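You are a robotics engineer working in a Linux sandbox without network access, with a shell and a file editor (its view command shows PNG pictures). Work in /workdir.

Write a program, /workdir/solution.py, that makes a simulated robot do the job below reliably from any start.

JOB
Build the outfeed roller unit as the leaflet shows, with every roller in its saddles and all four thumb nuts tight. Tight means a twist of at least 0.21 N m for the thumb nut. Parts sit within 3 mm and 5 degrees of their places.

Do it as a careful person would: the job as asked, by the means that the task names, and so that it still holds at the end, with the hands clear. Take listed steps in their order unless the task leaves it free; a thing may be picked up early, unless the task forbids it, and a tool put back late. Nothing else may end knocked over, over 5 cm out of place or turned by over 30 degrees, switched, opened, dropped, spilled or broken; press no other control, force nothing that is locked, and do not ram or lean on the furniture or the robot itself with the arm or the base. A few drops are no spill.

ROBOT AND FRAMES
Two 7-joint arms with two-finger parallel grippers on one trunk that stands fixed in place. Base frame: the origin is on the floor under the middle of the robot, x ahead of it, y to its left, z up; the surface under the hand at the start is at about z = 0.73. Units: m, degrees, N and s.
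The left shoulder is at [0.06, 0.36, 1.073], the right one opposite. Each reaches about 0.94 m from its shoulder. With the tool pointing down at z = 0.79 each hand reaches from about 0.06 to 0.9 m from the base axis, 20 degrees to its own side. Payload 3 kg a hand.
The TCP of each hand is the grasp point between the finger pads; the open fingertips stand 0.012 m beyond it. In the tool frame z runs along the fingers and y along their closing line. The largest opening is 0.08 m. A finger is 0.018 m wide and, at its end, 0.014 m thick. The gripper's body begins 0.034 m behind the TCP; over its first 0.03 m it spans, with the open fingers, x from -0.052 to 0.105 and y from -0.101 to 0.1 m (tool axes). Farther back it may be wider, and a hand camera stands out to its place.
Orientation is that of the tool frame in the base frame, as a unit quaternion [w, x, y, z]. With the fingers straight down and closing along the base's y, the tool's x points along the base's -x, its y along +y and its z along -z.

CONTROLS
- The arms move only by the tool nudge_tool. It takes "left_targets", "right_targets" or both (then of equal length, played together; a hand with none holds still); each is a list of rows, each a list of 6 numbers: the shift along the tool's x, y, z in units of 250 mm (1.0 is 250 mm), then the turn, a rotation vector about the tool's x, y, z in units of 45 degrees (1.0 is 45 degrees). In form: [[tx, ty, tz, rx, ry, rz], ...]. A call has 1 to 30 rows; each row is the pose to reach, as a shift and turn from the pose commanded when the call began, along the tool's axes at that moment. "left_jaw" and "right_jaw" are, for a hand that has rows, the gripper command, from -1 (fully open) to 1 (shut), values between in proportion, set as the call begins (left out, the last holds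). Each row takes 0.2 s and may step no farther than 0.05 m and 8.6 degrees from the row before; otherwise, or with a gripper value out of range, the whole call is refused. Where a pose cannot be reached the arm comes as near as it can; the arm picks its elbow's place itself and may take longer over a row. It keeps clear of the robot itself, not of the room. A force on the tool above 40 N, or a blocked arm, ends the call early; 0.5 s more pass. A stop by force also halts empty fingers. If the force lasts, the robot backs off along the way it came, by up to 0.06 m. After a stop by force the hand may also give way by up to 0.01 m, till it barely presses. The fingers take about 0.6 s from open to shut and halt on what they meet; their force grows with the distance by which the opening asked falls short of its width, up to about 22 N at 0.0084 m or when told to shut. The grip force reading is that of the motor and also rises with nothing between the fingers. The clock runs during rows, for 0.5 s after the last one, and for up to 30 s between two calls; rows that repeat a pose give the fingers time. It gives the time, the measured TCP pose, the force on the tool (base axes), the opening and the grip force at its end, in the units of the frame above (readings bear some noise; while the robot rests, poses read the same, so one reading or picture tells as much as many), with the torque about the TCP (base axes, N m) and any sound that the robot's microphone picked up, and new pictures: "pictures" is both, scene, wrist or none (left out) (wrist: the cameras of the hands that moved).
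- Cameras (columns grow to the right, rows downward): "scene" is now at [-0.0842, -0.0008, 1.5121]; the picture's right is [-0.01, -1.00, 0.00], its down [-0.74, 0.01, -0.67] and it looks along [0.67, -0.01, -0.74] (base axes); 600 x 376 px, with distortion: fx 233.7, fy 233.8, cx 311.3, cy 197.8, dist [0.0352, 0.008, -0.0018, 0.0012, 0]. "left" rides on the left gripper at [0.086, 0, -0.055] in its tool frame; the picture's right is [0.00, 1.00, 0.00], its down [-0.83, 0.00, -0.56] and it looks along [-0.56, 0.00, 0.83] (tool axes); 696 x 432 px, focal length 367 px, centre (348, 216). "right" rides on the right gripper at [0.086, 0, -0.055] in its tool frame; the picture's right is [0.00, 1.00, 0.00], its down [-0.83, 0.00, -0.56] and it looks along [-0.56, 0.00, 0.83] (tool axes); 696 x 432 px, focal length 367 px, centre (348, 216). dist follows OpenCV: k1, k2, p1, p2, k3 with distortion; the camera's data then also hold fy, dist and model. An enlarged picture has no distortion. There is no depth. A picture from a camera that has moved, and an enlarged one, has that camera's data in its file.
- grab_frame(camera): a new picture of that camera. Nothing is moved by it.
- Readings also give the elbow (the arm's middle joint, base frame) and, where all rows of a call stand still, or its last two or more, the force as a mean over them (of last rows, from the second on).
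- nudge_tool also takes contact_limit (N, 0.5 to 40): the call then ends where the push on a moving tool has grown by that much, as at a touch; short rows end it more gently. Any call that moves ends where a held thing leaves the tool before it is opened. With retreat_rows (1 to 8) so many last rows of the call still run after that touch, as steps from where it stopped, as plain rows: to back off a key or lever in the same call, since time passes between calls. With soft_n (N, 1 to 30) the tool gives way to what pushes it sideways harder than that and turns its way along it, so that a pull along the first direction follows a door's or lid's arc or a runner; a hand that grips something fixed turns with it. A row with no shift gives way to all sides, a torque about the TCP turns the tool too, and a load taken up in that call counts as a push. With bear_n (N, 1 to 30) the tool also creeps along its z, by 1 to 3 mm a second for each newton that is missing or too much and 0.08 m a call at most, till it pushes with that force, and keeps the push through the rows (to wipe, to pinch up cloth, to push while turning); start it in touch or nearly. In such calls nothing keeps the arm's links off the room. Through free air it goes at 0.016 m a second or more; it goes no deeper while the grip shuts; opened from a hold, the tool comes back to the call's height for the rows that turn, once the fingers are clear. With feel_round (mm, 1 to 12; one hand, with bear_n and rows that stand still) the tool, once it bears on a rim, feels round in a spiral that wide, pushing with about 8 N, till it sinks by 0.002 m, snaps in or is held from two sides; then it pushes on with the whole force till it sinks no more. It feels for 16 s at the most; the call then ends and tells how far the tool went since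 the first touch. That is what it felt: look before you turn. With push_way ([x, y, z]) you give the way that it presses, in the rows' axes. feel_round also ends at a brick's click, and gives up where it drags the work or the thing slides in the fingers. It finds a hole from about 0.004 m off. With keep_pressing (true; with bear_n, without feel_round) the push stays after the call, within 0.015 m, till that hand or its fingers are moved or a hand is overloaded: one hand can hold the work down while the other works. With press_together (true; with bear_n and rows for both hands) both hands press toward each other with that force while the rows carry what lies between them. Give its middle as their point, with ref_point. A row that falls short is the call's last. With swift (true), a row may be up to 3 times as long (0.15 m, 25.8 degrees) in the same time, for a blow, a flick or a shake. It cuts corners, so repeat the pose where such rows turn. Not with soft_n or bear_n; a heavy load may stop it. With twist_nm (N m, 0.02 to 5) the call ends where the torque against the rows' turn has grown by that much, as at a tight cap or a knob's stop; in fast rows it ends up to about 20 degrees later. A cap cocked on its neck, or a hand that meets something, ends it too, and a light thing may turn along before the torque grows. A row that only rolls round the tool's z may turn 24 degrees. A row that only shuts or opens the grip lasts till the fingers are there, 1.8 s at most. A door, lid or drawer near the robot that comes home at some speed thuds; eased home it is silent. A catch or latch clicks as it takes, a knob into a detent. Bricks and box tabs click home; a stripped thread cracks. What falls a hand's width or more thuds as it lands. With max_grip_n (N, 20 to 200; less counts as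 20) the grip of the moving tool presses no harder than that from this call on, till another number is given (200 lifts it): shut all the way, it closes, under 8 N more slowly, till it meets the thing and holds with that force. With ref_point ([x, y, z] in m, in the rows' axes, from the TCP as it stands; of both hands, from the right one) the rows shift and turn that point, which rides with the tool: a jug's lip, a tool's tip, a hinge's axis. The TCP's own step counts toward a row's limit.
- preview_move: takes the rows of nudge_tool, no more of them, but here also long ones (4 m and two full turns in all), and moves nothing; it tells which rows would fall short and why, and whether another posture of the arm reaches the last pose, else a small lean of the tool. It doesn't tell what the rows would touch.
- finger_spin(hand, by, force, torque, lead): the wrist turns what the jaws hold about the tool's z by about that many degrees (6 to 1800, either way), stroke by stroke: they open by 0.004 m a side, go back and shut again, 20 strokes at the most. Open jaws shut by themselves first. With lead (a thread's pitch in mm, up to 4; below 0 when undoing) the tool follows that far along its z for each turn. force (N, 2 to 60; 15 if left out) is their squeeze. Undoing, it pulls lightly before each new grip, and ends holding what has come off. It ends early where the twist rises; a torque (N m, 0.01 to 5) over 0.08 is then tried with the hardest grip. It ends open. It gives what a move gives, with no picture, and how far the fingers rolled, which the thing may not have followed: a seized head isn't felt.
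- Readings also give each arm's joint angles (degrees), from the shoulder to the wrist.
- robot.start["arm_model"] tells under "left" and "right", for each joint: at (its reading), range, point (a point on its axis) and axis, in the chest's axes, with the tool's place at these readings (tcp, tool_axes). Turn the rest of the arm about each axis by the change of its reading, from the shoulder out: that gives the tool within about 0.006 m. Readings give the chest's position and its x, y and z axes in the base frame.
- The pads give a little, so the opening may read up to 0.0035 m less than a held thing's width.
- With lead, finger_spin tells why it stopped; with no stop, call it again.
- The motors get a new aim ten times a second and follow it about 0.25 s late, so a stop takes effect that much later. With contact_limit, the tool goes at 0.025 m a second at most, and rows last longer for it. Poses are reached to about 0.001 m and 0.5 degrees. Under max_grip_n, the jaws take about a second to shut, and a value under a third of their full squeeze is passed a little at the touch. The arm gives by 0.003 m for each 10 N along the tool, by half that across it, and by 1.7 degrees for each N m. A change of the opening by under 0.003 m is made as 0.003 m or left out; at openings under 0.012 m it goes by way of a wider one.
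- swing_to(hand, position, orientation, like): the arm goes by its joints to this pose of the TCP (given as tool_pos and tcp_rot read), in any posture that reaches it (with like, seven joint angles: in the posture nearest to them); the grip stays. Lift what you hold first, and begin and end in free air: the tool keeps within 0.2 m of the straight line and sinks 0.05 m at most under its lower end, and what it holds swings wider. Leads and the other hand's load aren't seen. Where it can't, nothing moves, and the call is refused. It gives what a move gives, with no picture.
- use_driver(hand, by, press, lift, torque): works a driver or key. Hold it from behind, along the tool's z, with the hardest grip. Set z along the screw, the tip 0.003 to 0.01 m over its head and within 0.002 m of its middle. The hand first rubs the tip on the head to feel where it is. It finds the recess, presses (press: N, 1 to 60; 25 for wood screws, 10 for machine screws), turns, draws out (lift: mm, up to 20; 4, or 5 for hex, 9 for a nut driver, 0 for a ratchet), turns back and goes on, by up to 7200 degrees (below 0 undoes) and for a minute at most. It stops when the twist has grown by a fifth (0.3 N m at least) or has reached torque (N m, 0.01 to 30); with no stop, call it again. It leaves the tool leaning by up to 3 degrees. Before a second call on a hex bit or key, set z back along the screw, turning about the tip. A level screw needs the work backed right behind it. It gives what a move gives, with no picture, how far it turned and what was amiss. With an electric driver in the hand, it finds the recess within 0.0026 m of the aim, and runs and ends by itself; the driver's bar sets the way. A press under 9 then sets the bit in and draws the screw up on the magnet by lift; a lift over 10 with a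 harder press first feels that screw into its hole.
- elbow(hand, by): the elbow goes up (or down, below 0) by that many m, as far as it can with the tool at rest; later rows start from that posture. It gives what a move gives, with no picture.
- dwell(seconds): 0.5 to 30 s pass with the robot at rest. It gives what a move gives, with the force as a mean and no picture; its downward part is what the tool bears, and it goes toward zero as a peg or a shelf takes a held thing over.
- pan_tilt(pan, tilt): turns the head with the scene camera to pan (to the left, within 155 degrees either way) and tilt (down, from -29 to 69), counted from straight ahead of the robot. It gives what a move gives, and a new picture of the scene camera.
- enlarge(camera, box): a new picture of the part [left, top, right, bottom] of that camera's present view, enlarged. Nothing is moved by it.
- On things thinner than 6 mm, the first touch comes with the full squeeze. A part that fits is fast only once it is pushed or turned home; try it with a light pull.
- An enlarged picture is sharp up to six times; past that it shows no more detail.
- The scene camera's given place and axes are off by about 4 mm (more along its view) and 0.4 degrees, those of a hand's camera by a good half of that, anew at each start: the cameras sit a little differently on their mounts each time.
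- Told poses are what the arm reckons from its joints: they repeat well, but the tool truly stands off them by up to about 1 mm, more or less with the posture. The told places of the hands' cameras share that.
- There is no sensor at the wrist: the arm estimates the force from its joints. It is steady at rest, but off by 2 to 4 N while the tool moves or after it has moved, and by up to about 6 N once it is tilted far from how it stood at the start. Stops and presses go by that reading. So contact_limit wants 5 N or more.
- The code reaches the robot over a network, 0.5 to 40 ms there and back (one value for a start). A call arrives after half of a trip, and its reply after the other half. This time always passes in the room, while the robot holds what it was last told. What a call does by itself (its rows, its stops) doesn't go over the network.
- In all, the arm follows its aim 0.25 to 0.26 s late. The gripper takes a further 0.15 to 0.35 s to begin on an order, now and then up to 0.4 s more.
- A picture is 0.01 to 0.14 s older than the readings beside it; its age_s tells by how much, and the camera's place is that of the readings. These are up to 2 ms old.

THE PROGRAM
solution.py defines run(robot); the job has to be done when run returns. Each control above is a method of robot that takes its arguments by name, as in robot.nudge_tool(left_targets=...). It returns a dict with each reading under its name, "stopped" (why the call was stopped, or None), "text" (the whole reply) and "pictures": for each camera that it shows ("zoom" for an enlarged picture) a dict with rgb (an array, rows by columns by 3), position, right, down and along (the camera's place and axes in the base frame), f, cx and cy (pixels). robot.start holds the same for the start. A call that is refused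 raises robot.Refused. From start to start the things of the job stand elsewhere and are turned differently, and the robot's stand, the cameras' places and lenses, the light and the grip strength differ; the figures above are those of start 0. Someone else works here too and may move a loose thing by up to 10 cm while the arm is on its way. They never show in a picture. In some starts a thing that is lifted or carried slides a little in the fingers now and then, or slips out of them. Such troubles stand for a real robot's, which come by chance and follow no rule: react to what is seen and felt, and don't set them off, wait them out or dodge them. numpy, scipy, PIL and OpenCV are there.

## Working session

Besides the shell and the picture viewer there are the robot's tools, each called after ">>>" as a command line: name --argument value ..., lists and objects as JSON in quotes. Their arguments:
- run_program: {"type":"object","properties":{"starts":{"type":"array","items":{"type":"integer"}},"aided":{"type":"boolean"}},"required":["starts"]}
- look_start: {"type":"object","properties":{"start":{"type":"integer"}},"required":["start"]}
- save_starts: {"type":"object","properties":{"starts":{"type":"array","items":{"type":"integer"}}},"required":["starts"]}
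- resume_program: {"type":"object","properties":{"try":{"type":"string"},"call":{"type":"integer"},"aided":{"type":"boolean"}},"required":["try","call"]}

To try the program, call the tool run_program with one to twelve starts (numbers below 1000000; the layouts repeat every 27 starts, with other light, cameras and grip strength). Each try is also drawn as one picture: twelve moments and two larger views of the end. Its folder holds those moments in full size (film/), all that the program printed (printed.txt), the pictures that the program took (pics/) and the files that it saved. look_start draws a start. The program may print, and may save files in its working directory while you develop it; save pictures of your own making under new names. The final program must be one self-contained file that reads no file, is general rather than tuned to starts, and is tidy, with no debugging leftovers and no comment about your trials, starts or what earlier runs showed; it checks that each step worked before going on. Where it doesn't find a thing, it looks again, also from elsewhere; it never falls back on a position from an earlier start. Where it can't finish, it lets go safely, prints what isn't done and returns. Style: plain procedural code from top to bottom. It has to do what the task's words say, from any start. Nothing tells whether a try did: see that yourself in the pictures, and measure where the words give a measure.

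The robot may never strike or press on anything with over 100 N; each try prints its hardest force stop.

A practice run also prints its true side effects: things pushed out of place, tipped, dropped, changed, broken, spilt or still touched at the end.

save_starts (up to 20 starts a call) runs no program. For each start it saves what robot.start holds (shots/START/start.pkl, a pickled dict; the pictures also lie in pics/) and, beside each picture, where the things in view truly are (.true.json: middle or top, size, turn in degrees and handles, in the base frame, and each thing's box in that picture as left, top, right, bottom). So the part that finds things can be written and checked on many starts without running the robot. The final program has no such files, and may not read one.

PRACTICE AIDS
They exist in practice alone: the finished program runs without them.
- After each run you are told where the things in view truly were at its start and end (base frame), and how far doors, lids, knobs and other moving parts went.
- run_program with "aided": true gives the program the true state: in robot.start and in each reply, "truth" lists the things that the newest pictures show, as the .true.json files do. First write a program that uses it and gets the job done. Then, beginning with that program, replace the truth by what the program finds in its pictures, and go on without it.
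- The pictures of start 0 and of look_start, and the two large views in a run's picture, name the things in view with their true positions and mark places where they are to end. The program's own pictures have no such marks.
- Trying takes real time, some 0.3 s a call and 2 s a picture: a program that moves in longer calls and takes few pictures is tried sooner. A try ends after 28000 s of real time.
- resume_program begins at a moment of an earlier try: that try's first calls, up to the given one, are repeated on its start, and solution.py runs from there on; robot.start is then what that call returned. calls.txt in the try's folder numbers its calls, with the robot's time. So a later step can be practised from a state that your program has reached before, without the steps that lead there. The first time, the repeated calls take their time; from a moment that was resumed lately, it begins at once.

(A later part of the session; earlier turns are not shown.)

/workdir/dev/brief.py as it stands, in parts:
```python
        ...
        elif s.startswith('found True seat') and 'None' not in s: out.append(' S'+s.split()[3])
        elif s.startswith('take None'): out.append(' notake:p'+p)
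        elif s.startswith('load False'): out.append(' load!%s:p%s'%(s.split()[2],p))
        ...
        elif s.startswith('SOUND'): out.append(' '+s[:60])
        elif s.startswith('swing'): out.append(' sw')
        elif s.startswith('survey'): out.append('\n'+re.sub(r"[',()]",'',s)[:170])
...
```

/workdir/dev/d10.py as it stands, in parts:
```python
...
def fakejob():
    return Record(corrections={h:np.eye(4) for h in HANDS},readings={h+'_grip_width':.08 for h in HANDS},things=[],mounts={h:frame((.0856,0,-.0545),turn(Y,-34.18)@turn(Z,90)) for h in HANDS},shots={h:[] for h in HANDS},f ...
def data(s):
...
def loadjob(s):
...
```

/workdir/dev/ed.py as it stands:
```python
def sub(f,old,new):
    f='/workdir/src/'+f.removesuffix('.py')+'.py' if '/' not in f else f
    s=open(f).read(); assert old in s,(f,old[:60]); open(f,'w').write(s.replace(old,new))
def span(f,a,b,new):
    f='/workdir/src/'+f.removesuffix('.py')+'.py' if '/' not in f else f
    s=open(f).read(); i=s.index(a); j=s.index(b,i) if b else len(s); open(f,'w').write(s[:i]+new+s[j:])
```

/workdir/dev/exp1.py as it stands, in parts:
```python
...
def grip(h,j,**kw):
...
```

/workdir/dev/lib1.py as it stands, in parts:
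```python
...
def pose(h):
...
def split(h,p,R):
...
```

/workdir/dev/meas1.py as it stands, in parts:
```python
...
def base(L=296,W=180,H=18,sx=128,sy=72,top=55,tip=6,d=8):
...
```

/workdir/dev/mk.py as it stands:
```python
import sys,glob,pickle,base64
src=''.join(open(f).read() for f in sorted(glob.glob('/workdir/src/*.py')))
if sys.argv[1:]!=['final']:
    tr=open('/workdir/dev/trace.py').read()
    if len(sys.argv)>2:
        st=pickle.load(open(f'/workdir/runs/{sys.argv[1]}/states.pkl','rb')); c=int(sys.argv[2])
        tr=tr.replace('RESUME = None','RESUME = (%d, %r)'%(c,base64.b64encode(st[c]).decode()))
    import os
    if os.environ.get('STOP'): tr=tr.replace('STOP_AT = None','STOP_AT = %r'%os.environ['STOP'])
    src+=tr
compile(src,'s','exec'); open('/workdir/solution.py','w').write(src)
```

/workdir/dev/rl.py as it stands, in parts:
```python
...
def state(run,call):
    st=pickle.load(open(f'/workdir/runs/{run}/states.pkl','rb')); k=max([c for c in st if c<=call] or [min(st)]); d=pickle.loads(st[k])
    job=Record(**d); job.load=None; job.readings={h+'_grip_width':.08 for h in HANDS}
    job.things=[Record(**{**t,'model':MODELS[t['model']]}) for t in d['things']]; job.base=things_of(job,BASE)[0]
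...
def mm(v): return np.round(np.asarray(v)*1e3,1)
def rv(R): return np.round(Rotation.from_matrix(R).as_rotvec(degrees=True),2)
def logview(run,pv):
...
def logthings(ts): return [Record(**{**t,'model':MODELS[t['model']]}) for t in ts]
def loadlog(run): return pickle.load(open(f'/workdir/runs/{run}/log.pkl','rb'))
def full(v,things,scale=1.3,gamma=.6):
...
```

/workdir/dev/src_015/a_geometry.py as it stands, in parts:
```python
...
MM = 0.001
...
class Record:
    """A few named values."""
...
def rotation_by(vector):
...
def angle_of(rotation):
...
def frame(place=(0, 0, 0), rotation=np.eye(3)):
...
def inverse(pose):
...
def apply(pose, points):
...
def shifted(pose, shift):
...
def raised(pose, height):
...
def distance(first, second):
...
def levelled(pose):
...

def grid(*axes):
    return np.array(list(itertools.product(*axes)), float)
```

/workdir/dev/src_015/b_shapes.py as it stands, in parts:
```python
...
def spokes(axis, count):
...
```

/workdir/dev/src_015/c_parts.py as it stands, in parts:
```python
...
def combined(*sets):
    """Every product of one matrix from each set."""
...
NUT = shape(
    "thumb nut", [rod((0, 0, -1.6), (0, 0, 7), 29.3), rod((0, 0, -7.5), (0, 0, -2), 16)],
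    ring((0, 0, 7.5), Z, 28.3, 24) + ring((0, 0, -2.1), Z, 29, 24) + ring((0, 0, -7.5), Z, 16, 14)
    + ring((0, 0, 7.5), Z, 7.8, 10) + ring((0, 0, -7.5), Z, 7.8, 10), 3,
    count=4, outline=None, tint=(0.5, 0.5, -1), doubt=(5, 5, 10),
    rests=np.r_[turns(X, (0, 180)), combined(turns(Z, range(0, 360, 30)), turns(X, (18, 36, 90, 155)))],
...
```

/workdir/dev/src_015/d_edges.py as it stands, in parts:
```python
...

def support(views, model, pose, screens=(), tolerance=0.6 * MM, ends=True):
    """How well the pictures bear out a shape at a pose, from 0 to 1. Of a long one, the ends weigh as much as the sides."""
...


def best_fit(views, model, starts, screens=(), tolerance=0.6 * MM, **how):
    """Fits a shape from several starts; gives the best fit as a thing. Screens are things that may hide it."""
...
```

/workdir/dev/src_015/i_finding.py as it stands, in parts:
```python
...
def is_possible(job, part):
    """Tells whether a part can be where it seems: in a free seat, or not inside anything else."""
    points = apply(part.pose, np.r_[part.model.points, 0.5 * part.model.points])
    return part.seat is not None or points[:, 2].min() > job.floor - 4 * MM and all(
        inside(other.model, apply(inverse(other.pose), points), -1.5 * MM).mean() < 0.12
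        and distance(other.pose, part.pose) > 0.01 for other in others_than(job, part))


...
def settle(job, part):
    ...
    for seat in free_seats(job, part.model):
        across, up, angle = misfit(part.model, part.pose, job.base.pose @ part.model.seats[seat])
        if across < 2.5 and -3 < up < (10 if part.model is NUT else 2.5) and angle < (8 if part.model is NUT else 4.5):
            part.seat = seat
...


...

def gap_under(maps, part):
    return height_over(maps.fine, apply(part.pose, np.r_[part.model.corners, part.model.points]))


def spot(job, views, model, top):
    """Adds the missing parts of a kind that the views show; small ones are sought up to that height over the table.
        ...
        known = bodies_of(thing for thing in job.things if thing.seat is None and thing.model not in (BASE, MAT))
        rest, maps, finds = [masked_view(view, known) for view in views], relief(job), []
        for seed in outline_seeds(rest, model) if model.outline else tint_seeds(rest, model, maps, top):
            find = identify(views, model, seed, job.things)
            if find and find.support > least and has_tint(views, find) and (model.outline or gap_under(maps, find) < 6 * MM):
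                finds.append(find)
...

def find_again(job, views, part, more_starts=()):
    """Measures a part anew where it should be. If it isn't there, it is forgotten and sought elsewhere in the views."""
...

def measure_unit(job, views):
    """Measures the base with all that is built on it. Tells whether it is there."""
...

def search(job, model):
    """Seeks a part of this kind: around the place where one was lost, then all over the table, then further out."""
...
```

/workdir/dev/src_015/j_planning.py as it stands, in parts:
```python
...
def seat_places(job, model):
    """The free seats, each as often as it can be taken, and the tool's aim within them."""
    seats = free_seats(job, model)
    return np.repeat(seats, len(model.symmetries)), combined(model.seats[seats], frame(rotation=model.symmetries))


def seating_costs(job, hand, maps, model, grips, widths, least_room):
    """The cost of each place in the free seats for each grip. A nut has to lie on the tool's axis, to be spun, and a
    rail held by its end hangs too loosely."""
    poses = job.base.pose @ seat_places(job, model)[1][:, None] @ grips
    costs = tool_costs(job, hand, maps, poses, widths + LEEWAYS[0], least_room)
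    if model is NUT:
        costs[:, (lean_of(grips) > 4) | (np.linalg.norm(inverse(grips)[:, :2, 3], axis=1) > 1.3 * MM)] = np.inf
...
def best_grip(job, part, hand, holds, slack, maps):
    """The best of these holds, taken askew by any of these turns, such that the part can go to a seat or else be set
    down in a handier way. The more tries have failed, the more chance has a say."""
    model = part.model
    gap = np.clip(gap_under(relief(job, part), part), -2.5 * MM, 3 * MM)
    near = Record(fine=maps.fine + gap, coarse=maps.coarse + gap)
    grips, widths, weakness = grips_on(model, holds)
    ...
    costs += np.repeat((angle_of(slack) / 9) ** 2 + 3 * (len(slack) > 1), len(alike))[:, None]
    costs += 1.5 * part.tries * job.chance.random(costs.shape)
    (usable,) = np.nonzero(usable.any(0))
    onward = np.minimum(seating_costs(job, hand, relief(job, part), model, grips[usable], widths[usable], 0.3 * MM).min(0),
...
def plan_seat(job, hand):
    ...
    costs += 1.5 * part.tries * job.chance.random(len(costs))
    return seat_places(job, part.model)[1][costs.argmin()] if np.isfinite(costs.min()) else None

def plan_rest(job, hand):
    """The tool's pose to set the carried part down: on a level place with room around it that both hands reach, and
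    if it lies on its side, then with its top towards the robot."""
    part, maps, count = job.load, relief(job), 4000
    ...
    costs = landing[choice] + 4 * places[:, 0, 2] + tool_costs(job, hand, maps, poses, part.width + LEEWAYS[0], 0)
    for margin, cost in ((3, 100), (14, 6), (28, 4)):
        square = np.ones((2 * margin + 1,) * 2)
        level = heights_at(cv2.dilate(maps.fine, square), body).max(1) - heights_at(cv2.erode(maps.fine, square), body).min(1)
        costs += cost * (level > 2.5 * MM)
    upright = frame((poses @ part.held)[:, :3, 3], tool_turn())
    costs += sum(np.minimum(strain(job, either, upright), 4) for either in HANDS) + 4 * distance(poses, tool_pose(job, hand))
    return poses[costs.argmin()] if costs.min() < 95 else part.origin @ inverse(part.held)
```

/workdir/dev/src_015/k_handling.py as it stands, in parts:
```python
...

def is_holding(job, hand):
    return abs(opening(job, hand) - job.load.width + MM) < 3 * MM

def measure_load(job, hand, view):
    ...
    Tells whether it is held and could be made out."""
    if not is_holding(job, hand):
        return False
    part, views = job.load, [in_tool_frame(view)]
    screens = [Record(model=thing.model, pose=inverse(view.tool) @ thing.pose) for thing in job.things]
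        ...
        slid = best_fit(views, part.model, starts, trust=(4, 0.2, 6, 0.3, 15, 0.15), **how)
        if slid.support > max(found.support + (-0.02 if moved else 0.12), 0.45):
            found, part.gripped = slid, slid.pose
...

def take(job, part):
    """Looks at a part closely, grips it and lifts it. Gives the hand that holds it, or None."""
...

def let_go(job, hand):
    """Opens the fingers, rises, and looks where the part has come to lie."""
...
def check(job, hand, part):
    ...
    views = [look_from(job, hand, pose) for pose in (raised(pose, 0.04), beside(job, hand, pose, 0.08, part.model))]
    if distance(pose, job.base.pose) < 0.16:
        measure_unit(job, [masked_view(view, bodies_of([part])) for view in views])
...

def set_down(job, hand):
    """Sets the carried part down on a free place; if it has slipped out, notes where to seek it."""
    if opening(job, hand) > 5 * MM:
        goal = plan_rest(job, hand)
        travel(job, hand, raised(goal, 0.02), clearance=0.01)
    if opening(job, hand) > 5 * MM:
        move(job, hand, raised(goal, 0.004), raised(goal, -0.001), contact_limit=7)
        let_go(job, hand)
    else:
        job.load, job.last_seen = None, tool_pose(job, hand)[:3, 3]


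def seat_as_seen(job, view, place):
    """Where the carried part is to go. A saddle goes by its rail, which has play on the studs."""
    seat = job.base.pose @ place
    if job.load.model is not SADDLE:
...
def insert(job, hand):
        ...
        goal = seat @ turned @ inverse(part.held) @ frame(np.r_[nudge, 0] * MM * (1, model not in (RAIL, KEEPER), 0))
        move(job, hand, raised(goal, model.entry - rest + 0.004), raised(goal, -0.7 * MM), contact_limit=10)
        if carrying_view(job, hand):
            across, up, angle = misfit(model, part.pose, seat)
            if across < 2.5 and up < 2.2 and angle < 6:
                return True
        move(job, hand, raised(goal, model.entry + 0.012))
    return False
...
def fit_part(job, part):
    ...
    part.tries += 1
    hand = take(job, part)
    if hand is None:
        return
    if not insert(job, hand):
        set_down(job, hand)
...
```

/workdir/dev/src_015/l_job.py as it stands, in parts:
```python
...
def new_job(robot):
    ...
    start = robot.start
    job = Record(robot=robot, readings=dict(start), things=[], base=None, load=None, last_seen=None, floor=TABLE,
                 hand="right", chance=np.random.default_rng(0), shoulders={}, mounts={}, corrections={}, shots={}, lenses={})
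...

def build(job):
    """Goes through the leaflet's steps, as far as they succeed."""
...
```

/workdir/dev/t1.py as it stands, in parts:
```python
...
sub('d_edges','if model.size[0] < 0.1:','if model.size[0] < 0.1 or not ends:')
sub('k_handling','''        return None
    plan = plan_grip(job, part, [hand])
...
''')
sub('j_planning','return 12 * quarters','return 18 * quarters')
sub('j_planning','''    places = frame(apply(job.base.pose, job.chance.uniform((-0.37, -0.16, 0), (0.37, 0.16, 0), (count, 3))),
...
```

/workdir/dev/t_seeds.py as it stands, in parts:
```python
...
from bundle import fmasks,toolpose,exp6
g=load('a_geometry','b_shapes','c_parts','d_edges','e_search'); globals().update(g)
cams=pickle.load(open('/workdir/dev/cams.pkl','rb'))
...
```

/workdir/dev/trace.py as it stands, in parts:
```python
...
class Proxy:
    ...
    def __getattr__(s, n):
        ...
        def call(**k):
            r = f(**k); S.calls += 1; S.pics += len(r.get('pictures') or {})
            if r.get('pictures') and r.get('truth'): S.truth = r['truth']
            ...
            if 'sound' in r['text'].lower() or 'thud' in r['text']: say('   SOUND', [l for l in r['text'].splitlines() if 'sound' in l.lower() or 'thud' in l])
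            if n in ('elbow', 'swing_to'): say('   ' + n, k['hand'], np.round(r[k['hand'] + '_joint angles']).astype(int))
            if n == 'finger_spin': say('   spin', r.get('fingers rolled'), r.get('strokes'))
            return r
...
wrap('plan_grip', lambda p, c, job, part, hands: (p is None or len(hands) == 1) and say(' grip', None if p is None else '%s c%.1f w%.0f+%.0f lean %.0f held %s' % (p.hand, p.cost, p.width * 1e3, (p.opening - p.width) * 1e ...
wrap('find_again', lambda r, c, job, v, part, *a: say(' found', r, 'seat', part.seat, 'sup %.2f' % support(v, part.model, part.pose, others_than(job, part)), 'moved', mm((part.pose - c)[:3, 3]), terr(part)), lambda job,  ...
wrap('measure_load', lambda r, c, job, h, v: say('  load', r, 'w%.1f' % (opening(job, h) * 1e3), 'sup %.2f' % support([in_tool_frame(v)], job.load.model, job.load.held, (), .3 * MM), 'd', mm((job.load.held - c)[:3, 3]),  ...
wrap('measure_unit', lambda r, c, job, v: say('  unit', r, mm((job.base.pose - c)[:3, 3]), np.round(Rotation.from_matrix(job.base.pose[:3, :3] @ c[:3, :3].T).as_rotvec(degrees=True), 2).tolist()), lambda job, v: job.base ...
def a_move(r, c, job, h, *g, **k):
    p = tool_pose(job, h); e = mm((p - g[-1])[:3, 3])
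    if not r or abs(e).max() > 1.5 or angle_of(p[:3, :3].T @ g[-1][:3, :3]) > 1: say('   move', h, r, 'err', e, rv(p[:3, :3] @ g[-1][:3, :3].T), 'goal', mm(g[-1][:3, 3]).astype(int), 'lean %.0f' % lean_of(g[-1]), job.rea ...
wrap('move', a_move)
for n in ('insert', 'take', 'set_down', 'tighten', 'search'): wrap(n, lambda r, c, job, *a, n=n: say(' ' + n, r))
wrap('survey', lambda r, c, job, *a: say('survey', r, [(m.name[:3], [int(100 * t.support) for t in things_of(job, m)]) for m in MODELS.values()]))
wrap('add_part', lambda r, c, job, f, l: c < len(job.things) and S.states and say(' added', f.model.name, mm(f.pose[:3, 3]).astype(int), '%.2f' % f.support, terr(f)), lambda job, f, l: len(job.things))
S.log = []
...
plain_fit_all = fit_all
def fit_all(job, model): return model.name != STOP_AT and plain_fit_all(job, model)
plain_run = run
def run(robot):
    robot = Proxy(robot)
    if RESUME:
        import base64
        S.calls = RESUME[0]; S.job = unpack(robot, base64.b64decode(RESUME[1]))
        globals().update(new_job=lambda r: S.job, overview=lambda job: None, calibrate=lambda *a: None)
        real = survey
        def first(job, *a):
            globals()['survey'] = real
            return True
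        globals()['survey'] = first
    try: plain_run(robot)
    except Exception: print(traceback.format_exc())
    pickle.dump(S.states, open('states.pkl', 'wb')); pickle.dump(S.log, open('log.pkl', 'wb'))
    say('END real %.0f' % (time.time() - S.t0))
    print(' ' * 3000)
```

```bash
cd /workdir && cat > /tmp/a.py <<'E'
from rl import *
def squared(pose):
    axis=pose[:3,np.argmax(abs(pose[2,:3]))]
    return frame(pose[:3,3],rotation_by(np.cross(axis,Z)*np.sign(axis[2]))@pose[:3,:3])
def worst(views,model,pose,screens):
    out=[]
    for v in views:
        p,n,m,s,_=match_edges(v,model,pose,.9*MM,screens); a=s*np.exp(-.5*(m/.6/MM)**2)
        d=n@v.pose[:3,:2]; ang=np.arctan2(d[:,1],d[:,0])
        W=np.cos(ang[:,None]-np.arange(6)*np.pi/6)**4
        out.append(((a@W)/(W.sum(0)+2)).min())
    return out
rows=[]
for run in ['015_start1','015_start2','015_start3','015_start8']:
    for kind,vs,ts,truth,k,h in loadlog(run):
        if kind!='again': continue
        T=logthings(ts); part=T[k]
        V=[logview(run,v) for v in vs]; others=[t for t in T if t is not part]
        found=best_fit(V,part.model,[part.pose],others,trust=(5,5,5,10,10,10))
        if found.support<.6 or not part.model.outline:
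            r=identify(V,part.model,levelled(part.pose),others)
            if r and r.support>found.support+.02: found=r
        flat=best_fit(V,part.model,[squared(found.pose)],others,reaches=(1.5,1,.7),trust=(5,5,5,.1,.1,10))
        tr=[(np.linalg.norm(found.pose[:3,3]-t['centre']),t['tilt']) for t in truth if part.model.name.split()[-1] in t['name']]
        e,tilt=min(tr) if tr else (np.nan,np.nan)
        rows.append((run[-1],vs[-1]['n'],part.model.name.split()[-1][:3],found.support,flat.support,angle_of(found.pose[:3,:3].T@flat.pose[:3,:3]),e*1e3,tilt,min(worst(V,part.model,found.pose,others)),min(support([v],part.model,found.pose,others,ends=False) for v in V)))
pickle.dump(rows,open('/tmp/rows.pkl','wb'))
print(len(rows))
for r in rows:
    if r[3]-r[4]>.02 or r[8]<.33 or r[6]>4: print(r[0],r[1],r[2],'sup %.2f flat %.2f ang %.1f err %.1f tilt %s worst %.2f minview %.2f'%r[3:])
E
time ./py /tmp/a.py
```

```text
324
1 83 sad sup 0.85 flat 0.81 ang 2.3 err 1.0 tilt 90 worst 0.76 minview 0.84
1 155 sad sup 0.57 flat 0.24 ang 25.9 err 73.3 tilt 90 worst 0.17 minview 0.56
1 179 sad sup 0.52 flat 0.26 ang 27.2 err 78.1 tilt 90 worst 0.15 minview 0.43
1 181 sad sup 0.61 flat 0.43 ang 5.3 err 89.0 tilt 90 worst 0.28 minview 0.52
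1 183 sad sup 0.52 flat 0.25 ang 29.0 err 78.5 tilt 90 worst 0.07 minview 0.48
1 185 sad sup 0.55 flat 0.39 ang 10.2 err 68.5 tilt 90 worst 0.31 minview 0.45
1 200 sad sup 0.53 flat 0.26 ang 26.0 err 66.9 tilt 90 worst 0.17 minview 0.48
1 202 sad sup 0.49 flat 0.44 ang 10.7 err 67.1 tilt 90 worst 0.20 minview 0.27
1 217 sad sup 0.56 flat 0.30 ang 23.3 err 79.7 tilt 90 worst 0.25 minview 0.42
1 219 sad sup 0.53 flat 0.25 ang 24.4 err 83.7 tilt 90 worst 0.12 minview 0.49
1 226 sad sup 0.82 flat 0.48 ang 17.1 err 3.6 tilt 90 worst 0.59 minview 0.70
1 250 rol sup 0.73 flat 0.69 ang 5.9 err 1.4 tilt 12 worst 0.60 minview 0.71
1 252 rol sup 0.74 flat 0.71 ang 0.7 err 0.9 tilt 0 worst 0.64 minview 0.74
1 258 rol sup 0.68 flat 0.63 ang 0.6 err 0.7 tilt 0 worst 0.56 minview 0.69
1 260 rol sup 0.71 flat 0.68 ang 0.5 err 0.9 tilt 0 worst 0.63 minview 0.71
1 266 rol sup 0.69 flat 0.67 ang 5.6 err 1.2 tilt 0 worst 0.60 minview 0.67
1 319 nut sup 0.69 flat 0.42 ang 34.5 err nan tilt nan worst 0.58 minview 0.69
1 350 nut sup 0.81 flat 0.79 ang 1.4 err nan tilt nan worst 0.68 minview 0.80
1 363 nut sup 0.74 flat 0.72 ang 2.0 err nan tilt nan worst 0.65 minview 0.74
1 369 nut sup 0.75 flat 0.72 ang 2.5 err nan tilt nan worst 0.64 minview 0.74
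2 76 rai sup 0.73 flat 0.66 ang 0.2 err 1.2 tilt 0 worst 0.65 minview 0.70
2 91 sad sup 0.73 flat 0.32 ang 30.7 err 2.5 tilt 32 worst 0.57 minview 0.72
2 107 sad sup 0.76 flat 0.34 ang 28.7 err 1.2 tilt 29 worst 0.69 minview 0.73
2 123 sad sup 0.80 flat 0.45 ang 29.2 err 1.1 tilt 31 worst 0.65 minview 0.75
2 145 sad sup 0.76 flat 0.46 ang 19.9 err 3.5 tilt 90 worst 0.62 minview 0.70
2 241 sad sup 0.71 flat 0.69 ang 1.9 err 3.4 tilt 0 worst 0.58 minview 0.70
2 283 rol sup 0.72 flat 0.70 ang 0.6 err 0.9 tilt 0 worst 0.54 minview 0.72
2 289 rol sup 0.69 flat 0.67 ang 6.0 err 1.1 tilt 0 worst 0.49 minview 0.68
2 318 str sup 0.68 flat 0.68 ang 3.7 err 2.1 tilt 0 worst 0.26 minview 0.66
2 320 str sup 0.72 flat 0.73 ang 0.2 err 0.5 tilt 0 worst 0.28 minview 0.72
2 331 str sup 0.69 flat 0.68 ang 4.5 err 2.7 tilt 0 worst 0.25 minview 0.66
2 340 str sup 0.67 flat 0.67 ang 3.5 err 2.2 tilt 0 worst 0.16 minview 0.67
2 368 nut sup 0.77 flat 0.26 ang 37.6 err nan tilt nan worst 0.00 minview 0.38
2 393 nut sup 0.70 flat 0.67 ang 2.4 err nan tilt nan worst 0.58 minview 0.69
2 410 nut sup 0.69 flat 0.66 ang 2.3 err nan tilt nan worst 0.59 minview 0.68
2 412 nut sup 0.69 flat 0.64 ang 2.9 err nan tilt nan worst 0.58 minview 0.68
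2 427 nut sup 0.74 flat 0.71 ang 2.2 err nan tilt nan worst 0.64 minview 0.73
2 429 nut sup 0.72 flat 0.68 ang 2.7 err nan tilt nan worst 0.60 minview 0.71
2 459 nut sup 0.73 flat 0.70 ang 2.5 err nan tilt nan worst 0.64 minview 0.72
3 73 rai sup 0.73 flat 0.72 ang 0.3 err 1.5 tilt 90 worst 0.25 minview 0.82
3 76 rai sup 0.46 flat 0.46 ang 17.4 err 3.5 tilt 90 worst 0.11 minview 0.38
3 91 sad sup 0.85 flat 0.77 ang 3.8 err 0.8 tilt 90 worst 0.74 minview 0.83
3 101 sad sup 0.83 flat 0.75 ang 4.1 err 1.9 tilt 90 worst 0.72 minview 0.80
3 266 rol sup 0.69 flat 0.66 ang 0.6 err 1.3 tilt 22 worst 0.46 minview 0.71
3 274 str sup 0.75 flat 0.78 ang 3.3 err 0.7 tilt 0 worst 0.31 minview 0.82
3 288 nut sup 0.80 flat 0.76 ang 1.9 err nan tilt nan worst 0.70 minview 0.79
3 296 nut sup 0.81 flat 0.79 ang 2.1 err nan tilt nan worst 0.70 minview 0.80
3 312 nut sup 0.74 flat 0.71 ang 1.9 err nan tilt nan worst 0.61 minview 0.68
3 317 nut sup 0.17 flat 0.14 ang 34.2 err nan tilt nan worst 0.13 minview 0.16
3 319 nut sup 0.71 flat 0.69 ang 1.6 err nan tilt nan worst 0.61 minview 0.70
3 342 nut sup 0.79 flat 0.75 ang 2.4 err nan tilt nan worst 0.70 minview 0.78
3 353 nut sup 0.73 flat 0.71 ang 2.0 err nan tilt nan worst 0.63 minview 0.72
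8 75 sad sup 0.55 flat 0.38 ang 25.8 err 90.5 tilt 90 worst 0.18 minview 0.38
8 129 sad sup 0.53 flat 0.33 ang 32.1 err 103.5 tilt 90 worst 0.18 minview 0.52
8 131 sad sup 0.51 flat 0.33 ang 28.1 err 103.7 tilt 90 worst 0.13 minview 0.47
8 133 sad sup 0.57 flat 0.32 ang 22.0 err 110.3 tilt 90 worst 0.09 minview 0.51
8 224 rol sup 0.75 flat 0.72 ang 6.0 err 0.8 tilt 1 worst 0.60 minview 0.74
8 284 nut sup 0.73 flat 0.69 ang 2.7 err nan tilt nan worst 0.61 minview 0.70
8 296 nut sup 0.71 flat 0.68 ang 2.2 err nan tilt nan worst 0.60 minview 0.71
8 298 nut sup 0.74 flat 0.59 ang 14.2 err nan tilt nan worst 0.63 minview 0.73
8 303 nut sup 0.74 flat 0.55 ang 12.6 err nan tilt nan worst 0.62 minview 0.73
8 336 nut sup 0.76 flat 0.74 ang 2.0 err nan tilt nan worst 0.64 minview 0.75
8 338 nut sup 0.74 flat 0.72 ang 2.1 err nan tilt nan worst 0.61 minview 0.73
real	1m47.368s
user	1m42.400s
sys	0m4.812s
```

```bash
cd /workdir && cat > /tmp/e.py <<'E'
from ed import *
sub('a_geometry','def grid(','''def squared(pose):
    """The pose turned a little, so that the axis which is nearest to upright stands so."""
    axis = pose[:3, np.argmax(abs(pose[2, :3]))]
    return frame(pose[:3, 3], rotation_by(np.cross(axis, Z) * np.sign(axis[2])) @ pose[:3, :3])


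def grid(''')
span('d_edges','def support','def best_fit','''def agreement(misses, strength, tolerance):
    return strength * np.exp(-0.5 * (misses / tolerance) ** 2)


def support(views, model, pose, screens=(), tolerance=0.6 * MM):
    """How well the pictures bear out a shape at a pose, from 0 to 1. Of a long one, the ends weigh as much as the sides."""
    _, _, misses, strength, lengthwise = gather_edges(views, model, pose, 1.5 * tolerance, screens)
    agreed = agreement(misses, strength, tolerance)
    if model.size[0] < 0.1:
        return agreed.sum() / max(len(agreed), 15)
    return np.sqrt(np.prod([agreed[group].sum() / max(group.sum(), 6) for group in (lengthwise, ~lengthwise)]))


def shows(view, part, screens):
    """Tells whether this one view bears a part out: a long one along its sides, a small one by edges of all directions."""
    _, normals, misses, strength, lengthwise = match_edges(view, part.model, part.pose, 0.9 * MM, screens)
    weights = lengthwise[:, None] if part.model.outline else (normals @ view.pose[:3, :3] @ spokes(Z, 12).T) ** 4
    return np.min(agreement(misses, strength, 0.6 * MM) @ weights / (weights.sum(0) + 2)) > 0.36


''')
# ---- finding
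sub('i_finding','''    """Tells whether a part can be where it seems: in a free seat, or not inside anything else."""
    points = apply(part.pose, np.r_[part.model.points, 0.5 * part.model.points])
    return part.seat is not None or points[:, 2].min() > job.floor - 4 * MM and all(
''','''    """Tells whether a part can be where it seems: in a free seat, or neither in the air nor inside anything else."""
    if part.seat is not None:
        return True
    points = apply(part.pose, np.r_[part.model.points, 0.5 * part.model.points])
    if not part.model.outline and height_over(cv2.dilate(relief(job, part).fine, np.ones((9, 9))), points) > 6 * MM:
        return False
    return points[:, 2].min() > job.floor - 4 * MM and all(
''')
sub('i_finding','''        if across < 2.5 and -3 < up < (10 if part.model is NUT else 2.5) and angle < (8 if part.model is NUT else 4.5):''',
'''        if np.all(np.abs((across, up, angle)) < ((6, 10, 8) if part.model is NUT else (3, 3, 6))):''')
sub('i_finding','''        across, up, angle = misfit(part.model, part.pose, job.base.pose @ part.model.seats[seat])
        if np.all(np.abs((across, up, angle)) <''','''        off = np.abs(misfit(part.model, part.pose, job.base.pose @ part.model.seats[seat]))
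        if np.all(off <''')
span('i_finding','def gap_under','def spot','')
sub('i_finding',''' and has_tint(views, find) and (model.outline or gap_under(maps, find) < 6 * MM):''',''' and has_tint(views, find):''')
sub('i_finding','''        rest, maps, finds = [masked_view(view, known) for view in views], relief(job), []
        for seed in outline_seeds(rest, model) if model.outline else tint_seeds(rest, model, maps, top):''','''        rest, finds = [masked_view(view, known) for view in views], []
        for seed in outline_seeds(rest, model) if model.outline else tint_seeds(rest, model, relief(job), top):''')
span('i_finding','def find_again','def measure_unit','''def find_again(job, views, part):
    """Measures a part anew where it should be, as lying flat unless it clearly doesn't. If it isn't there, it is
    forgotten and sought elsewhere in the views."""
    others = others_than(job, part)
    found = best_fit(views, part.model, [part.pose], others, trust=(5, 5, 5, 10, 10, 10))
    if found.support < 0.6 or not part.model.outline:
        rival = identify(views, part.model, levelled(part.pose), others)
        if rival and rival.support > found.support + 0.02:
            found = rival
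    flat = best_fit(views, part.model, [squared(found.pose)], others, reaches=(1.5, 1, 0.7), trust=(5, 5, 5, 0.1, 0.1, 10))
    if angle_of(flat.pose[:3, :3].T @ found.pose[:3, :3]) < 9 and flat.support > found.support - 0.1:
        found.pose = flat.pose
    if found.support > CONVINCING and any(shows(view, found, others) for view in views):
        part.pose = found.pose
        settle(job, part)
        if is_possible(job, part):
            return True
    forget(job, part)
    spot(job, views, part.model, 0.08)
    return False


def put_base(job, pose):
    """Notes the base's pose. What is built on it goes along, and all else follows a correction of its height."""
    change, rise = pose @ inverse(job.base.pose), (pose - job.base.pose)[2, 3]
    for thing in others_than(job, job.base):
        thing.pose = raised(thing.pose, rise) if thing.seat is None else change @ thing.pose
    job.base.pose, job.floor = pose, job.floor + rise


''')
span('i_finding','def search',None,'''def search_near(job, model):
    """Seeks a part of this kind around the place where one was lost."""
    if len(things_of(job, model)) < model.count:
        spot(job, look_over(job, area(job.last_seen, 0.12, 0.12), 0.2, 3), model, 0.08)
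    job.last_seen = None


def search(job, model):
    """Seeks the parts of this kind afresh, all over the table and then further out."""
    job.things = [thing for thing in job.things if thing not in loose_parts(job, model)]
    for half_x, half_y in ((0.23, 0.47), (0.33, 0.6)):
        if not loose_parts(job, model) and free_seats(job, model):
            spot(job, look_over(job, area(job.base.pose[:3, 3], half_x, half_y), 0.33, 3), model, 0.08)
''')
# ---- planning
sub('j_planning','''    poses = job.base.pose @ seat_places(job, model)[1][:, None] @ grips
    costs = tool_costs(job, hand, maps, poses, widths + LEEWAYS[0], least_room)
''','''    places = job.base.pose @ seat_places(job, model)
    costs = tool_costs(job, hand, maps, places[:, None] @ grips, widths + LEEWAYS[0], least_room)
    costs[height_over(maps.fine, places[:, None, :3, 3] + 6 * MM * spokes(Z, 4)) < -3 * MM] = np.inf
''')
sub('j_planning','''    """The free seats, each as often as it can be taken, and the tool's aim within them."""
    seats = free_seats(job, model)
    return np.repeat(seats, len(model.symmetries)), combined(model.seats[seats], frame(rotation=model.symmetries))
''','''    """The free seats, each in all the ways that a part fits it."""
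    return combined(model.seats[free_seats(job, model)], frame(rotation=model.symmetries))
''')
sub('j_planning','seat_places(job, part.model)[1][costs','seat_places(job, part.model)[costs')
sub('j_planning','''"""The cost of each place in the free seats for each grip. A nut has to lie on the tool's axis, to be spun, and a
    rail held by its end hangs too loosely."""''','''"""The cost of each place in the free seats for each grip. Nothing may lie on the seat; a nut has to lie on the
    tool's axis, to be spun; and a rail held by its end hangs too loosely."""''')
sub('j_planning','''    gap = np.clip(gap_under(relief(job, part), part), -2.5 * MM, 3 * MM)
''','''    ground = cv2.erode(relief(job, part).fine, np.ones((11, 11)))
    gap = np.clip(height_over(ground, apply(part.pose, np.r_[model.corners, model.points])), -2.5 * MM, 3 * MM)
''')
sub('j_planning','''    costs += 1.5 * part.tries * job.chance.random(costs.shape)
''','''    for tried in job.tried:
        if distance(tried, part.pose) < 0.1 and distance(tried, poses[usable]).min() < 0.01:
            costs += 4 * np.exp(-(angle_of(tried[:3, :3].T @ poses[..., :3, :3]) / 18) ** 2)
''')
sub('j_planning','''down in a handier way. The more tries have failed, the more chance has a say."""''','''down in a handier way. Grips that were tried at this place before are shunned."""''')
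# ---- handling
span('k_handling','def take','def let_go','''def look_closely(job, part, plan):
    """Measures a part from beside and from over a planned grip. Tells whether it lies loose where it was thought to."""
    expected = part.pose
    views = [look_from(job, plan.hand, pose)
             for pose in (beside(job, plan.hand, plan.pose, 0.09, part.model), raised(plan.pose, 0.04))]
    return (find_again(job, views, part) and part.seat is None and distance(part.pose, expected) < 0.012
            and shows(views[-1], part, others_than(job, part)))


def take(job, part, plan):
    """Grips a part and lifts it. Tells whether it is held."""
    hand = plan.hand
    if not travel(job, hand, raised(plan.pose, 0.03), plan.opening):
        return False
    move(job, hand, plan.pose, contact_limit=8)
    if distance(tool_pose(job, hand), plan.pose) < 2.5 * MM:
        set_jaws(job, hand, 0)
        part.held = part.gripped = shifted(plan.held, (inverse(tool_pose(job, hand)) @ plan.pose)[:3, 3] * (1, 0, 1))
        part.width, part.origin = plan.width, plan.pose @ plan.held
        if is_holding(job, hand, part):
            job.things, job.load = others_than(job, part), part
        else:
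            set_jaws(job, hand, plan.opening)
    move(job, hand, raised(plan.pose, 0.04))
    return job.load is part


''')
sub('k_handling','''def is_holding(job, hand):
    return abs(opening(job, hand) - job.load.width + MM) < 3 * MM''','''def is_holding(job, hand, part):
    return abs(opening(job, hand) - part.width + MM) < 3 * MM''')
sub('k_handling','    if not is_holding(job, hand):\n        return False\n    part, views','    if not is_holding(job, hand, job.load):\n        return False\n    part, views')
sub('k_handling','0.12), 0.45)','0.12), 0.48)')
sub('k_handling','if distance(pose, job.base.pose) < 0.16:','if distance(pose, job.base.pose) < 0.19:')
span('k_handling','def set_down','def seat_as_seen','''def set_down(job, hand):
    """Sets the carried part down on a free place; if it has slipped out, notes where to seek it."""
    for _ in range(4):
        goal = plan_rest(job, hand)
        if opening(job, hand) < 5 * MM or travel(job, hand, raised(goal, 0.02), clearance=0.01):
            break
    if opening(job, hand) > 5 * MM:
        move(job, hand, raised(goal, 0.004), raised(goal, -0.001), contact_limit=7)
    if opening(job, hand) > 5 * MM:
        let_go(job, hand)
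    else:
        job.load, job.last_seen = None, tool_pose(job, hand)[:3, 3]


''')
sub('k_handling','''        move(job, hand, raised(goal, model.entry - rest + 0.004), raised(goal, -0.7 * MM), contact_limit=10)
        if carrying_view(job, hand):
            across, up, angle = misfit(model, part.pose, seat)
            if across < 2.5 and up < 2.2 and angle < 6:
                return True
''','''        move(job, hand, raised(goal, model.entry - rest + 0.005))
        move(job, hand, raised(goal, model.entry - rest + 0.003), raised(goal, -0.7 * MM), contact_limit=10)
        carrying_view(job, hand)
        across, up, angle = misfit(model, tool_pose(job, hand) @ part.held, seat)
        if is_holding(job, hand, part) and across < 2.5 and up < min(model.entry / MM / 3, 6) and angle < 6:
            return True
''')
sub('k_handling','''    hand = take(job, part)
    if hand is None:
        return
''','''    rough = plan_grip(job, part, HANDS)
    if rough is None:
        return
    hand = job.hand = rough.hand
    plan = plan_grip(job, part, [hand]) if look_closely(job, part, rough) else None
    job.tried.append((plan or rough).pose)
    if plan is None or not take(job, part, plan):
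        return
''')
# ---- job
sub('l_job','things=[], base=None,','things=[], tried=[], base=None,')
span('l_job','def fit_all','def build','''def fit_all(job, model):
    """Seats all parts of a kind, the nearest first, but those last that give trouble. Tells whether that worked."""
    searches = 0
    for _ in range(12 + 6 * model.count):
        if not job.base.seen and not survey(job, job.base.pose[:3, 3]):
            break
        if job.last_seen is not None:
            search_near(job, model)
        if not free_seats(job, model):
            break
        if all(part.tries >= 6 for part in loose_parts(job, model)):
            if searches == 4:
                break
            searches += 1
            search(job, model)
        if loose_parts(job, model):
            fit_part(job, min(loose_parts(job, model), key=lambda part: (part.tries // 3, distance(part.pose, job.base.pose))))
    return not free_seats(job, model)


''')
sub('/workdir/dev/trace.py',"lambda job, v, part, *a: part.pose)","lambda job, v, part, *a: part.pose)\nwrap('look_closely', lambda r, c, job, *a: r or say(' take False (look)'))\nwrap('plan_seat', lambda r, c, job, h: r is None and say('  noseat', mm(job.load.held[:3, 3]), rv(job.load.held[:3, :3])))")
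sub('/workdir/dev/trace.py',"'tighten', 'search')","'tighten', 'search', 'search_near')")
sub('/workdir/dev/trace.py',"            r = f(**k); S.calls += 1;","            try: r = f(**k)\n            except s.Refused as e:\n                say('   REFUSED', n, str(e)[:60], np.round(k.get('position', 0), 2), np.round(k.get('like', 0)), S.job.readings[k.get('hand', 'left') + '_joint angles']); raise\n            S.calls += 1;")
sub('/workdir/dev/trace.py',"            if n in ('elbow', 'swing_to'): say('   ' + n, k['hand'], np.round(r[k['hand'] + '_joint angles']).astype(int))\n","")
sub('/workdir/dev/trace.py',"if not r or abs(e).max() > 1.5 or","if not r or (k.get('contact_limit') and 0 < e[2] + 1 < 99) or abs(e).max() > 2.5 or")
sub('/workdir/dev/trace.py',"and S.states and say(' added'","and S.states and say(' added'")
sub('/workdir/dev/trace.py',"mm(f.pose[:3, 3]).astype(int), '%.2f' % f.support","mm(f.pose[:3, 3]).astype(int), '%.2f' % f.support")
sub('/workdir/dev/brief.py',"s.startswith('take None')","s.startswith('take False')")
sub('/workdir/dev/brief.py',"        elif s.startswith('swing'): out.append(' sw')","        elif s.startswith('REFUSED'): out.append(' REF')\n        elif s.startswith('noseat'): out.append(' noseat')")
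sub('/workdir/dev/d10.py',"things=[],","things=[],tried=[],")
sub('/workdir/dev/rl.py',"job=Record(**d);","job=Record(**{'tried':[],**d});")
E
./py /tmp/e.py && grep -n "gap_under\|ends=\|middle_yaw\|lift_elbow\|is_twisted\|ARM_LENGTH\|coordinates" src/*.py dev/trace.py; cat dev/t_plan.py; python3 -m pyflakes --version
```

```text
import sys; sys.path.insert(0,'/workdir/dev')
from d10 import *
np.set_printoptions(precision=3,suppress=True,linewidth=200)
for s in map(int,sys.argv[1:]):
    job=loadjob(s); t0=time.time(); out=[]
    g['tool_pose']=lambda job,h:job.at
    for m in PARTS:
        for _ in range(30):
            L=loose_parts(job,m)
            if not L: break
            part=L[0]; plan=plan_grip(job,part,HANDS)
            if plan is None: out.append(m.name[:3]+':NONE@%s'%part.pose[:3,3]); job.things.remove(part); continue
            job.things.remove(part); job.load=part; part.held,part.width,part.origin=plan.held,plan.width,part.pose; job.at=plan.pose; job.hand=plan.hand
            place=plan_seat(job,plan.hand)
            d='%s:%s c%.0f w%d+%d l%.0f'%(m.name.split()[-1][:3],plan.hand[0],plan.cost,plan.width*1e3,round((plan.opening-plan.width)*1e3),lean_of(plan.pose))
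            if place is not None:
                part.pose=job.base.pose@place; d+='/%.0f'%lean_of(part.pose@inverse(part.held)); job.things.append(part); settle(job,part)
            else:
                goal=plan_rest(job,plan.hand); P=goal@part.held; u=P[2,:3]
                if m is NUT: f=np.r_[unit(u[:2]),0] if abs(u[2])<.707 else Z*np.sign(u[2])
                elif m is ROLLER: f=u
                else: f=np.eye(3)[abs(u).argmax()]*np.sign(u[abs(u).argmax()])
                R=Rotation.align_vectors([Z],[P[:3,:3]@f])[0].as_matrix()@P[:3,:3]
                part.pose=frame(P[:3,3],R); part.pose=raised(part.pose,-gap_under(relief(job),part))
                d+=' REST l%.0f drop%.0f up%.0f %s'%(lean_of(goal),arc(u@f),arc(f[2]),np.round((part.pose-job.base.pose)[:3,3]*1e3).astype(int)); job.things.insert(1,part)
                part.n=getattr(part,'n',0)+1
                if part.n>3: job.things.remove(part); d+=' GIVEUP'
            job.load=None; out.append(d)
    print('start',s,'%.0fs'%(time.time()-t0),' | '.join(out),flush=True)
python3.13: No module named pyflakes
```

```bash
cd /workdir && sed -i 's/-gap_under(relief(job),part))/-height_over(relief(job).fine,apply(part.pose,np.r_[m.corners,m.points])))/' dev/t_plan.py && ./py dev/t_plan.py 2 | cut -c1-1500 && python3 dev/mk.py
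```

```text
start 2 25s rai:l c10 w32+25 l16 REST l19 drop4 up0 [-23   0  17] | rai:l c2 w26+25 l0/0 | rai:l c3 w26+25 l7/8 | sad:l c5 w24+11 l29/0 | sad:r c6 w24+25 l24/22 | sad:r c5 w24+25 l22/22 | sad:l c3 w24+25 l6/7 | sad:r c12 w24+25 l23 REST l10 drop12 up0 [ -81 -193   -7] | sad:l c5 w16+25 l0/0 | sad:l c5 w16+25 l7/23 | sad:l c16 w24+25 l27 REST l40 drop19 up0 [-138  -92   -7] | sad:l c5 w16+25 l0/0 | sad:r c38 w24+25 l33 REST l15 drop15 up90 [ -8 -98   8] | sad:l c16 w24+25 l30 REST l38 drop22 up0 [-139 -191   -7] | sad:r c7 w16+25 l15/15 | rol:l c2 w36+25 l2/0 | rol:l c2 w36+25 l1/0 | rol:l c2 w36+25 l2/0 | rol:l c2 w36+25 l3/0 | str:r c2 w22+25 l0/0 | str:r c6 w22+25 l15/15 | nut:r c12 w29+25 l15 REST l10 drop5 up0 [-126 -244  -11] | nut:r c2 w29+25 l0/0 | nut:r c31 w29+25 l27 REST l20 drop3 up90 [-149 -284   -4] | nut:l c15 w29+25 l45 REST l24 drop21 up0 [-125 -243  -11] | nut:l c2 w29+25 l0/0 | nut:r c4 w29+25 l0/0 | nut:r c10 w29+25 l6 REST l4 drop12 up0 [-135  -74  -11] | nut:r c10 w29+25 l7 REST l7 drop0 up0 [-142  -10  -11] | nut:r c10 w29+25 l7 REST l9 drop16 up0 [-141   -4  -11] | nut:r c10 w29+25 l7 REST l12 drop4 up0 [-139   14  -11] GIVEUP
```

```bash
cd /workdir && cat > /tmp/a.py <<'E'
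from rl import *
job=loadjob(2); print(job.base.pose[:3,3])
for h in HANDS:
    for s in NUT.seats:
        P=frame(raised(job.base.pose@s,.008)[:3,3],tool_turn(np.arange(0,360,15.)))
        print(h,P[0,:3,3],strain(job,h,P).min(),np.linalg.norm(wrist_of(job,h,P[0])-job.shoulders[h]), headroom(job,h,relief(job),P,np.full(24,.036)).max())
E
./py /tmp/a.py; sed -i 's/d+=. GIVEUP./d+=" GIVEUP %s"%free_seats(job,m)/' dev/t_plan.py
```

```text
[0.72 0.06 0.76]
left [ 0.79 -0.07  0.81] inf 0.7608250005637821 0.039486210034878955
left [ 0.64 -0.07  0.81] 0.0 0.6374058807093413 0.039486038374907384
left [0.79 0.19 0.81] 0.0 0.6646345339666829 0.039484157179317636
left [0.64 0.19 0.81] 0.0 0.5220861760591471 0.03948422393792517
right [ 0.79 -0.07  0.81] 1.4225095566020245 0.7014684209093044 0.039486210034878955
right [ 0.64 -0.07  0.81] 0.0 0.5666561697611004 0.039486038374907384
right [0.79 0.19 0.81] inf 0.8272893051688143 0.039484157179317636
right [0.64 0.19 0.81] 3.5458124513075475 0.7138945900435991 0.03948422393792517
```

```bash
cd /workdir && cat dev/t_plan.py > /tmp/b.py && cat >> /tmp/b.py <<'E'

print(free_seats(job,NUT),[(t.seat,t.pose[:3,3]) for t in things_of(job,NUT)],part.pose)
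job.things.append(part); maps=relief(job,part)
for h in HANDS: print([vars(p) for p in best_grip(job,part,h,NUT.holds,SLACK[:1],maps)])
G,W,_=grips_on(NUT,NUT.holds)
print([seating_costs(job,h,maps,NUT,G,W,.0003).min() for h in HANDS]); P=job.base.pose@seat_places(job,NUT); print(height_over(maps.fine, P[:, None, :3, 3] + 6 * MM * spokes(Z, 4))[::12])
E
./py /tmp/b.py 2 | tail -n +2
```

```text
[2] [(1, array([ 0.643, -0.068,  0.806])), (3, array([0.643, 0.188, 0.806])), (0, array([ 0.791, -0.068,  0.805]))] [[-0.987 -0.162  0.     0.578]
 [ 0.162 -0.987  0.     0.075]
 [-0.     0.     1.     0.745]
 [ 0.     0.     0.     1.   ]]
[{'hand': 'left', 'pose': array([[-0.991, -0.012,  0.131,  0.577],
       [-0.012,  1.   ,  0.002,  0.075],
       [-0.131, -0.   , -0.991,  0.755],
       [ 0.   ,  0.   ,  0.   ,  1.   ]]), 'held': array([[-0.991,  0.   , -0.131,  0.   ],
       [ 0.   ,  1.   ,  0.   , -0.   ],
       [ 0.131,  0.   , -0.991,  0.01 ],
       [ 0.   ,  0.   ,  0.   ,  1.   ]]), 'width': np.float64(0.029), 'opening': np.float64(0.054000000000000006), 'cost': np.float64(10.008367326878277)}]
[{'hand': 'right', 'pose': array([[ 0.978, -0.162,  0.129,  0.577],
       [-0.16 , -0.987, -0.021,  0.075],
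       [ 0.131,  0.   , -0.991,  0.755],
       [ 0.   ,  0.   ,  0.   ,  1.   ]]), 'held': array([[-0.991,  0.   ,  0.131,  0.   ],
       [ 0.   ,  1.   ,  0.   , -0.   ],
       [-0.131,  0.   , -0.991,  0.01 ],
       [ 0.   ,  0.   ,  0.   ,  1.   ]]), 'width': np.float64(0.029), 'opening': np.float64(0.054000000000000006), 'cost': np.float64(9.70785398289489)}]
[np.float64(0.00010729865571121433), np.float64(inf)]
[0. 0. 0.]
```

```bash
cd /workdir && cat > /tmp/e.py <<'E'
from ed import *
sub('j_planning','for margin, cost in ((3, 100), (14, 6), (28, 4)):','for margin, bump, cost in ((3, 2.5, 100), (14, 2.5, 6), (28, 2.5, 4), (55, 45, 6)):')
sub('j_planning','cost * (level > 2.5 * MM)','cost * (level > bump * MM)')
E
./py /tmp/e.py; (./py dev/t_plan.py 0 1 2 3 5 6 > /tmp/p1 &  ./py dev/t_plan.py 7 8 9 10 12 13 > /tmp/p2; wait); cat /tmp/p1 /tmp/p2 | python3 -c "
import sys
for l in sys.stdin:
    p=l.split(' | '); print(p[0][:12],len(p),[x for x in p if 'GIVE' in x or 'NONE' in x],[x[:9] for x in p if 'REST' in x])"; python3 dev/mk.py
```

```text
start 0 15s  25 [] ['sad:r c16', 'sad:r c31', 'sad:l c15', 'nut:r c12', 'nut:r c11']
start 1 17s  25 [] ['sad:r c17', 'sad:l c27', 'sad:r c16', 'sad:l c9 ', 'nut:r c11']
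start 2 15s  29 [] ['start 2 1', 'sad:r c12', 'sad:l c16', 'sad:r c38', 'sad:l c15', 'nut:r c12', 'nut:r c31', 'nut:l c15', 'nut:r c10']
start 3 14s  24 [] ['rai:r c37', 'rai:l c16', 'sad:r c20', 'nut:r c13']
start 5 18s  27 [] ['sad:r c37', 'sad:r c15', 'sad:r c22', 'sad:r c21', 'sad:r c24', 'nut:r c16', 'nut:r c9 ']
start 6 7s r 20 [] []
start 7 12s  24 [] ['sad:r c34', 'sad:r c15', 'nut:r c11', 'nut:r c10']
start 8 11s  24 [] ['sad:r c15', 'sad:r c9 ', 'sad:r c16', 'nut:r c10']
start 9 17s  23 [] ['sad:r c27', 'sad:l c9 ', 'nut:r c11']
start 10 16s 27 ['nut:r c9 w29+25 l0 REST l5 drop5 up0 [  42 -239  -11] GIVEUP [2]\n'] ['start 10 ', 'sad:r c32', 'sad:r c20', 'sad:r c9 ', 'nut:r c10', 'nut:r c9 ', 'nut:r c9 ', 'nut:r c9 ']
start 12 9s  22 [] ['nut:l c10', 'nut:r c11']
start 13 13s 26 [] ['rai:l c9 ', 'rai:l c9 ', 'sad:r c13', 'sad:r c9 ', 'nut:r c10', 'nut:r c11']
```

```bash
cd /workdir && cat > /tmp/e.py <<'E'
from ed import *
sub('j_planning','''    costs += sum(np.minimum(strain(job, either, upright), 4) for either in HANDS) + 4 * distance(poses, tool_pose(job, hand))
''','''    seats = job.base.pose @ seat_places(job, part.model)
    onward = [np.minimum(strain(job, either, upright), 20)
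              + 100 * max(distance(seats, frame(job.shoulders[either])).min(initial=2) - 0.8, 0) for either in HANDS]
    costs += np.min(onward, axis=0) + 0.1 * np.max(onward, axis=0) + 4 * distance(poses, tool_pose(job, hand))
''')
sub('j_planning','''on a level place with room around it that both hands reach, and
    if it lies on its side, then with its top towards the robot.''','''on a level place with room around it, within reach of a hand that
    also reaches a free seat, and if it lies on its side, then with its top towards the robot.''')
E
./py /tmp/e.py; (./py dev/t_plan.py 0 1 2 3 5 6 > /tmp/p1 &  ./py dev/t_plan.py 7 8 9 10 12 13 > /tmp/p2; wait); cat /tmp/p1 /tmp/p2 | python3 -c "
import sys
for l in sys.stdin:
    p=l.split(' | '); print(p[0][:12],len(p),[x for x in p if 'GIVE' in x or 'NONE' in x],[x[:9] for x in p if 'REST' in x])"; python3 dev/mk.py; grep "start 13" /tmp/p2 | cut -c1-700
```

```text
start 0 14s  25 [] ['sad:r c16', 'sad:r c31', 'sad:l c15', 'nut:r c12', 'nut:r c11']
start 1 17s  25 [] ['sad:r c17', 'sad:l c27', 'sad:r c16', 'sad:l c9 ', 'nut:r c11']
start 2 16s  29 [] ['start 2 1', 'sad:r c12', 'sad:l c16', 'sad:r c38', 'sad:l c15', 'nut:r c12', 'nut:r c31', 'nut:l c15', 'nut:r c10']
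start 3 15s  24 [] ['rai:r c37', 'rai:l c16', 'sad:r c20', 'nut:r c13']
start 5 20s  27 [] ['sad:r c37', 'sad:r c15', 'sad:r c22', 'sad:r c21', 'sad:r c24', 'nut:r c16', 'nut:r c9 ']
start 6 11s  20 [] []
start 7 11s  24 [] ['sad:r c34', 'sad:r c15', 'nut:r c11', 'nut:r c10']
start 8 11s  24 [] ['sad:r c15', 'sad:r c9 ', 'sad:r c16', 'nut:r c10']
start 9 16s  23 [] ['sad:r c27', 'sad:l c9 ', 'nut:r c11']
start 10 15s 25 [] ['start 10 ', 'sad:r c32', 'sad:r c20', 'sad:r c9 ', 'nut:r c10']
start 12 10s 22 [] ['nut:l c10', 'nut:r c11']
start 13 14s 26 [] ['rai:l c9 ', 'rai:l c9 ', 'sad:r c13', 'sad:r c9 ', 'nut:r c10', 'nut:r c11']
start 13 14s rai:r c2 w26+25 l0/0 | rai:l c9 w32+25 l1 REST l5 drop5 up0 [-140 -111   -2] | rai:l c9 w32+25 l0 REST l5 drop5 up0 [-138  -92   -2] | rai:l c2 w26+25 l7/8 | sad:l c2 w24+25 l1/0 | sad:r c6 w16+25 l14/23 | sad:l c3 w24+25 l1/0 | sad:l c4 w24+17 l26/0 | sad:r c13 w24+25 l30 REST l16 drop14 up0 [  3 -50  11] | sad:r c4 w16+25 l0/0 | sad:r c7 w16+25 l23/22 | sad:r c5 w16+25 l0/0 | sad:r c9 w16+25 l0 REST l2 drop2 up0 [-137 -239   -8] | sad:l c5 w16+25 l0/0 | rol:l c2 w36+25 l0/0 | rol:l c2 w36+25 l1/0 | rol:l c2 w36+25 l2/0 | rol:l c2 w36+25 l2/0 | str:r c2 w22+25 l1/0 | str:r c2 w22+25 l1/0 | nut:r c10 w29+25 l8 REST l5 drop12 up0 [-109 -229  -11] | nut:r c2 w29+25 l0/0 | nut:r c2
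```

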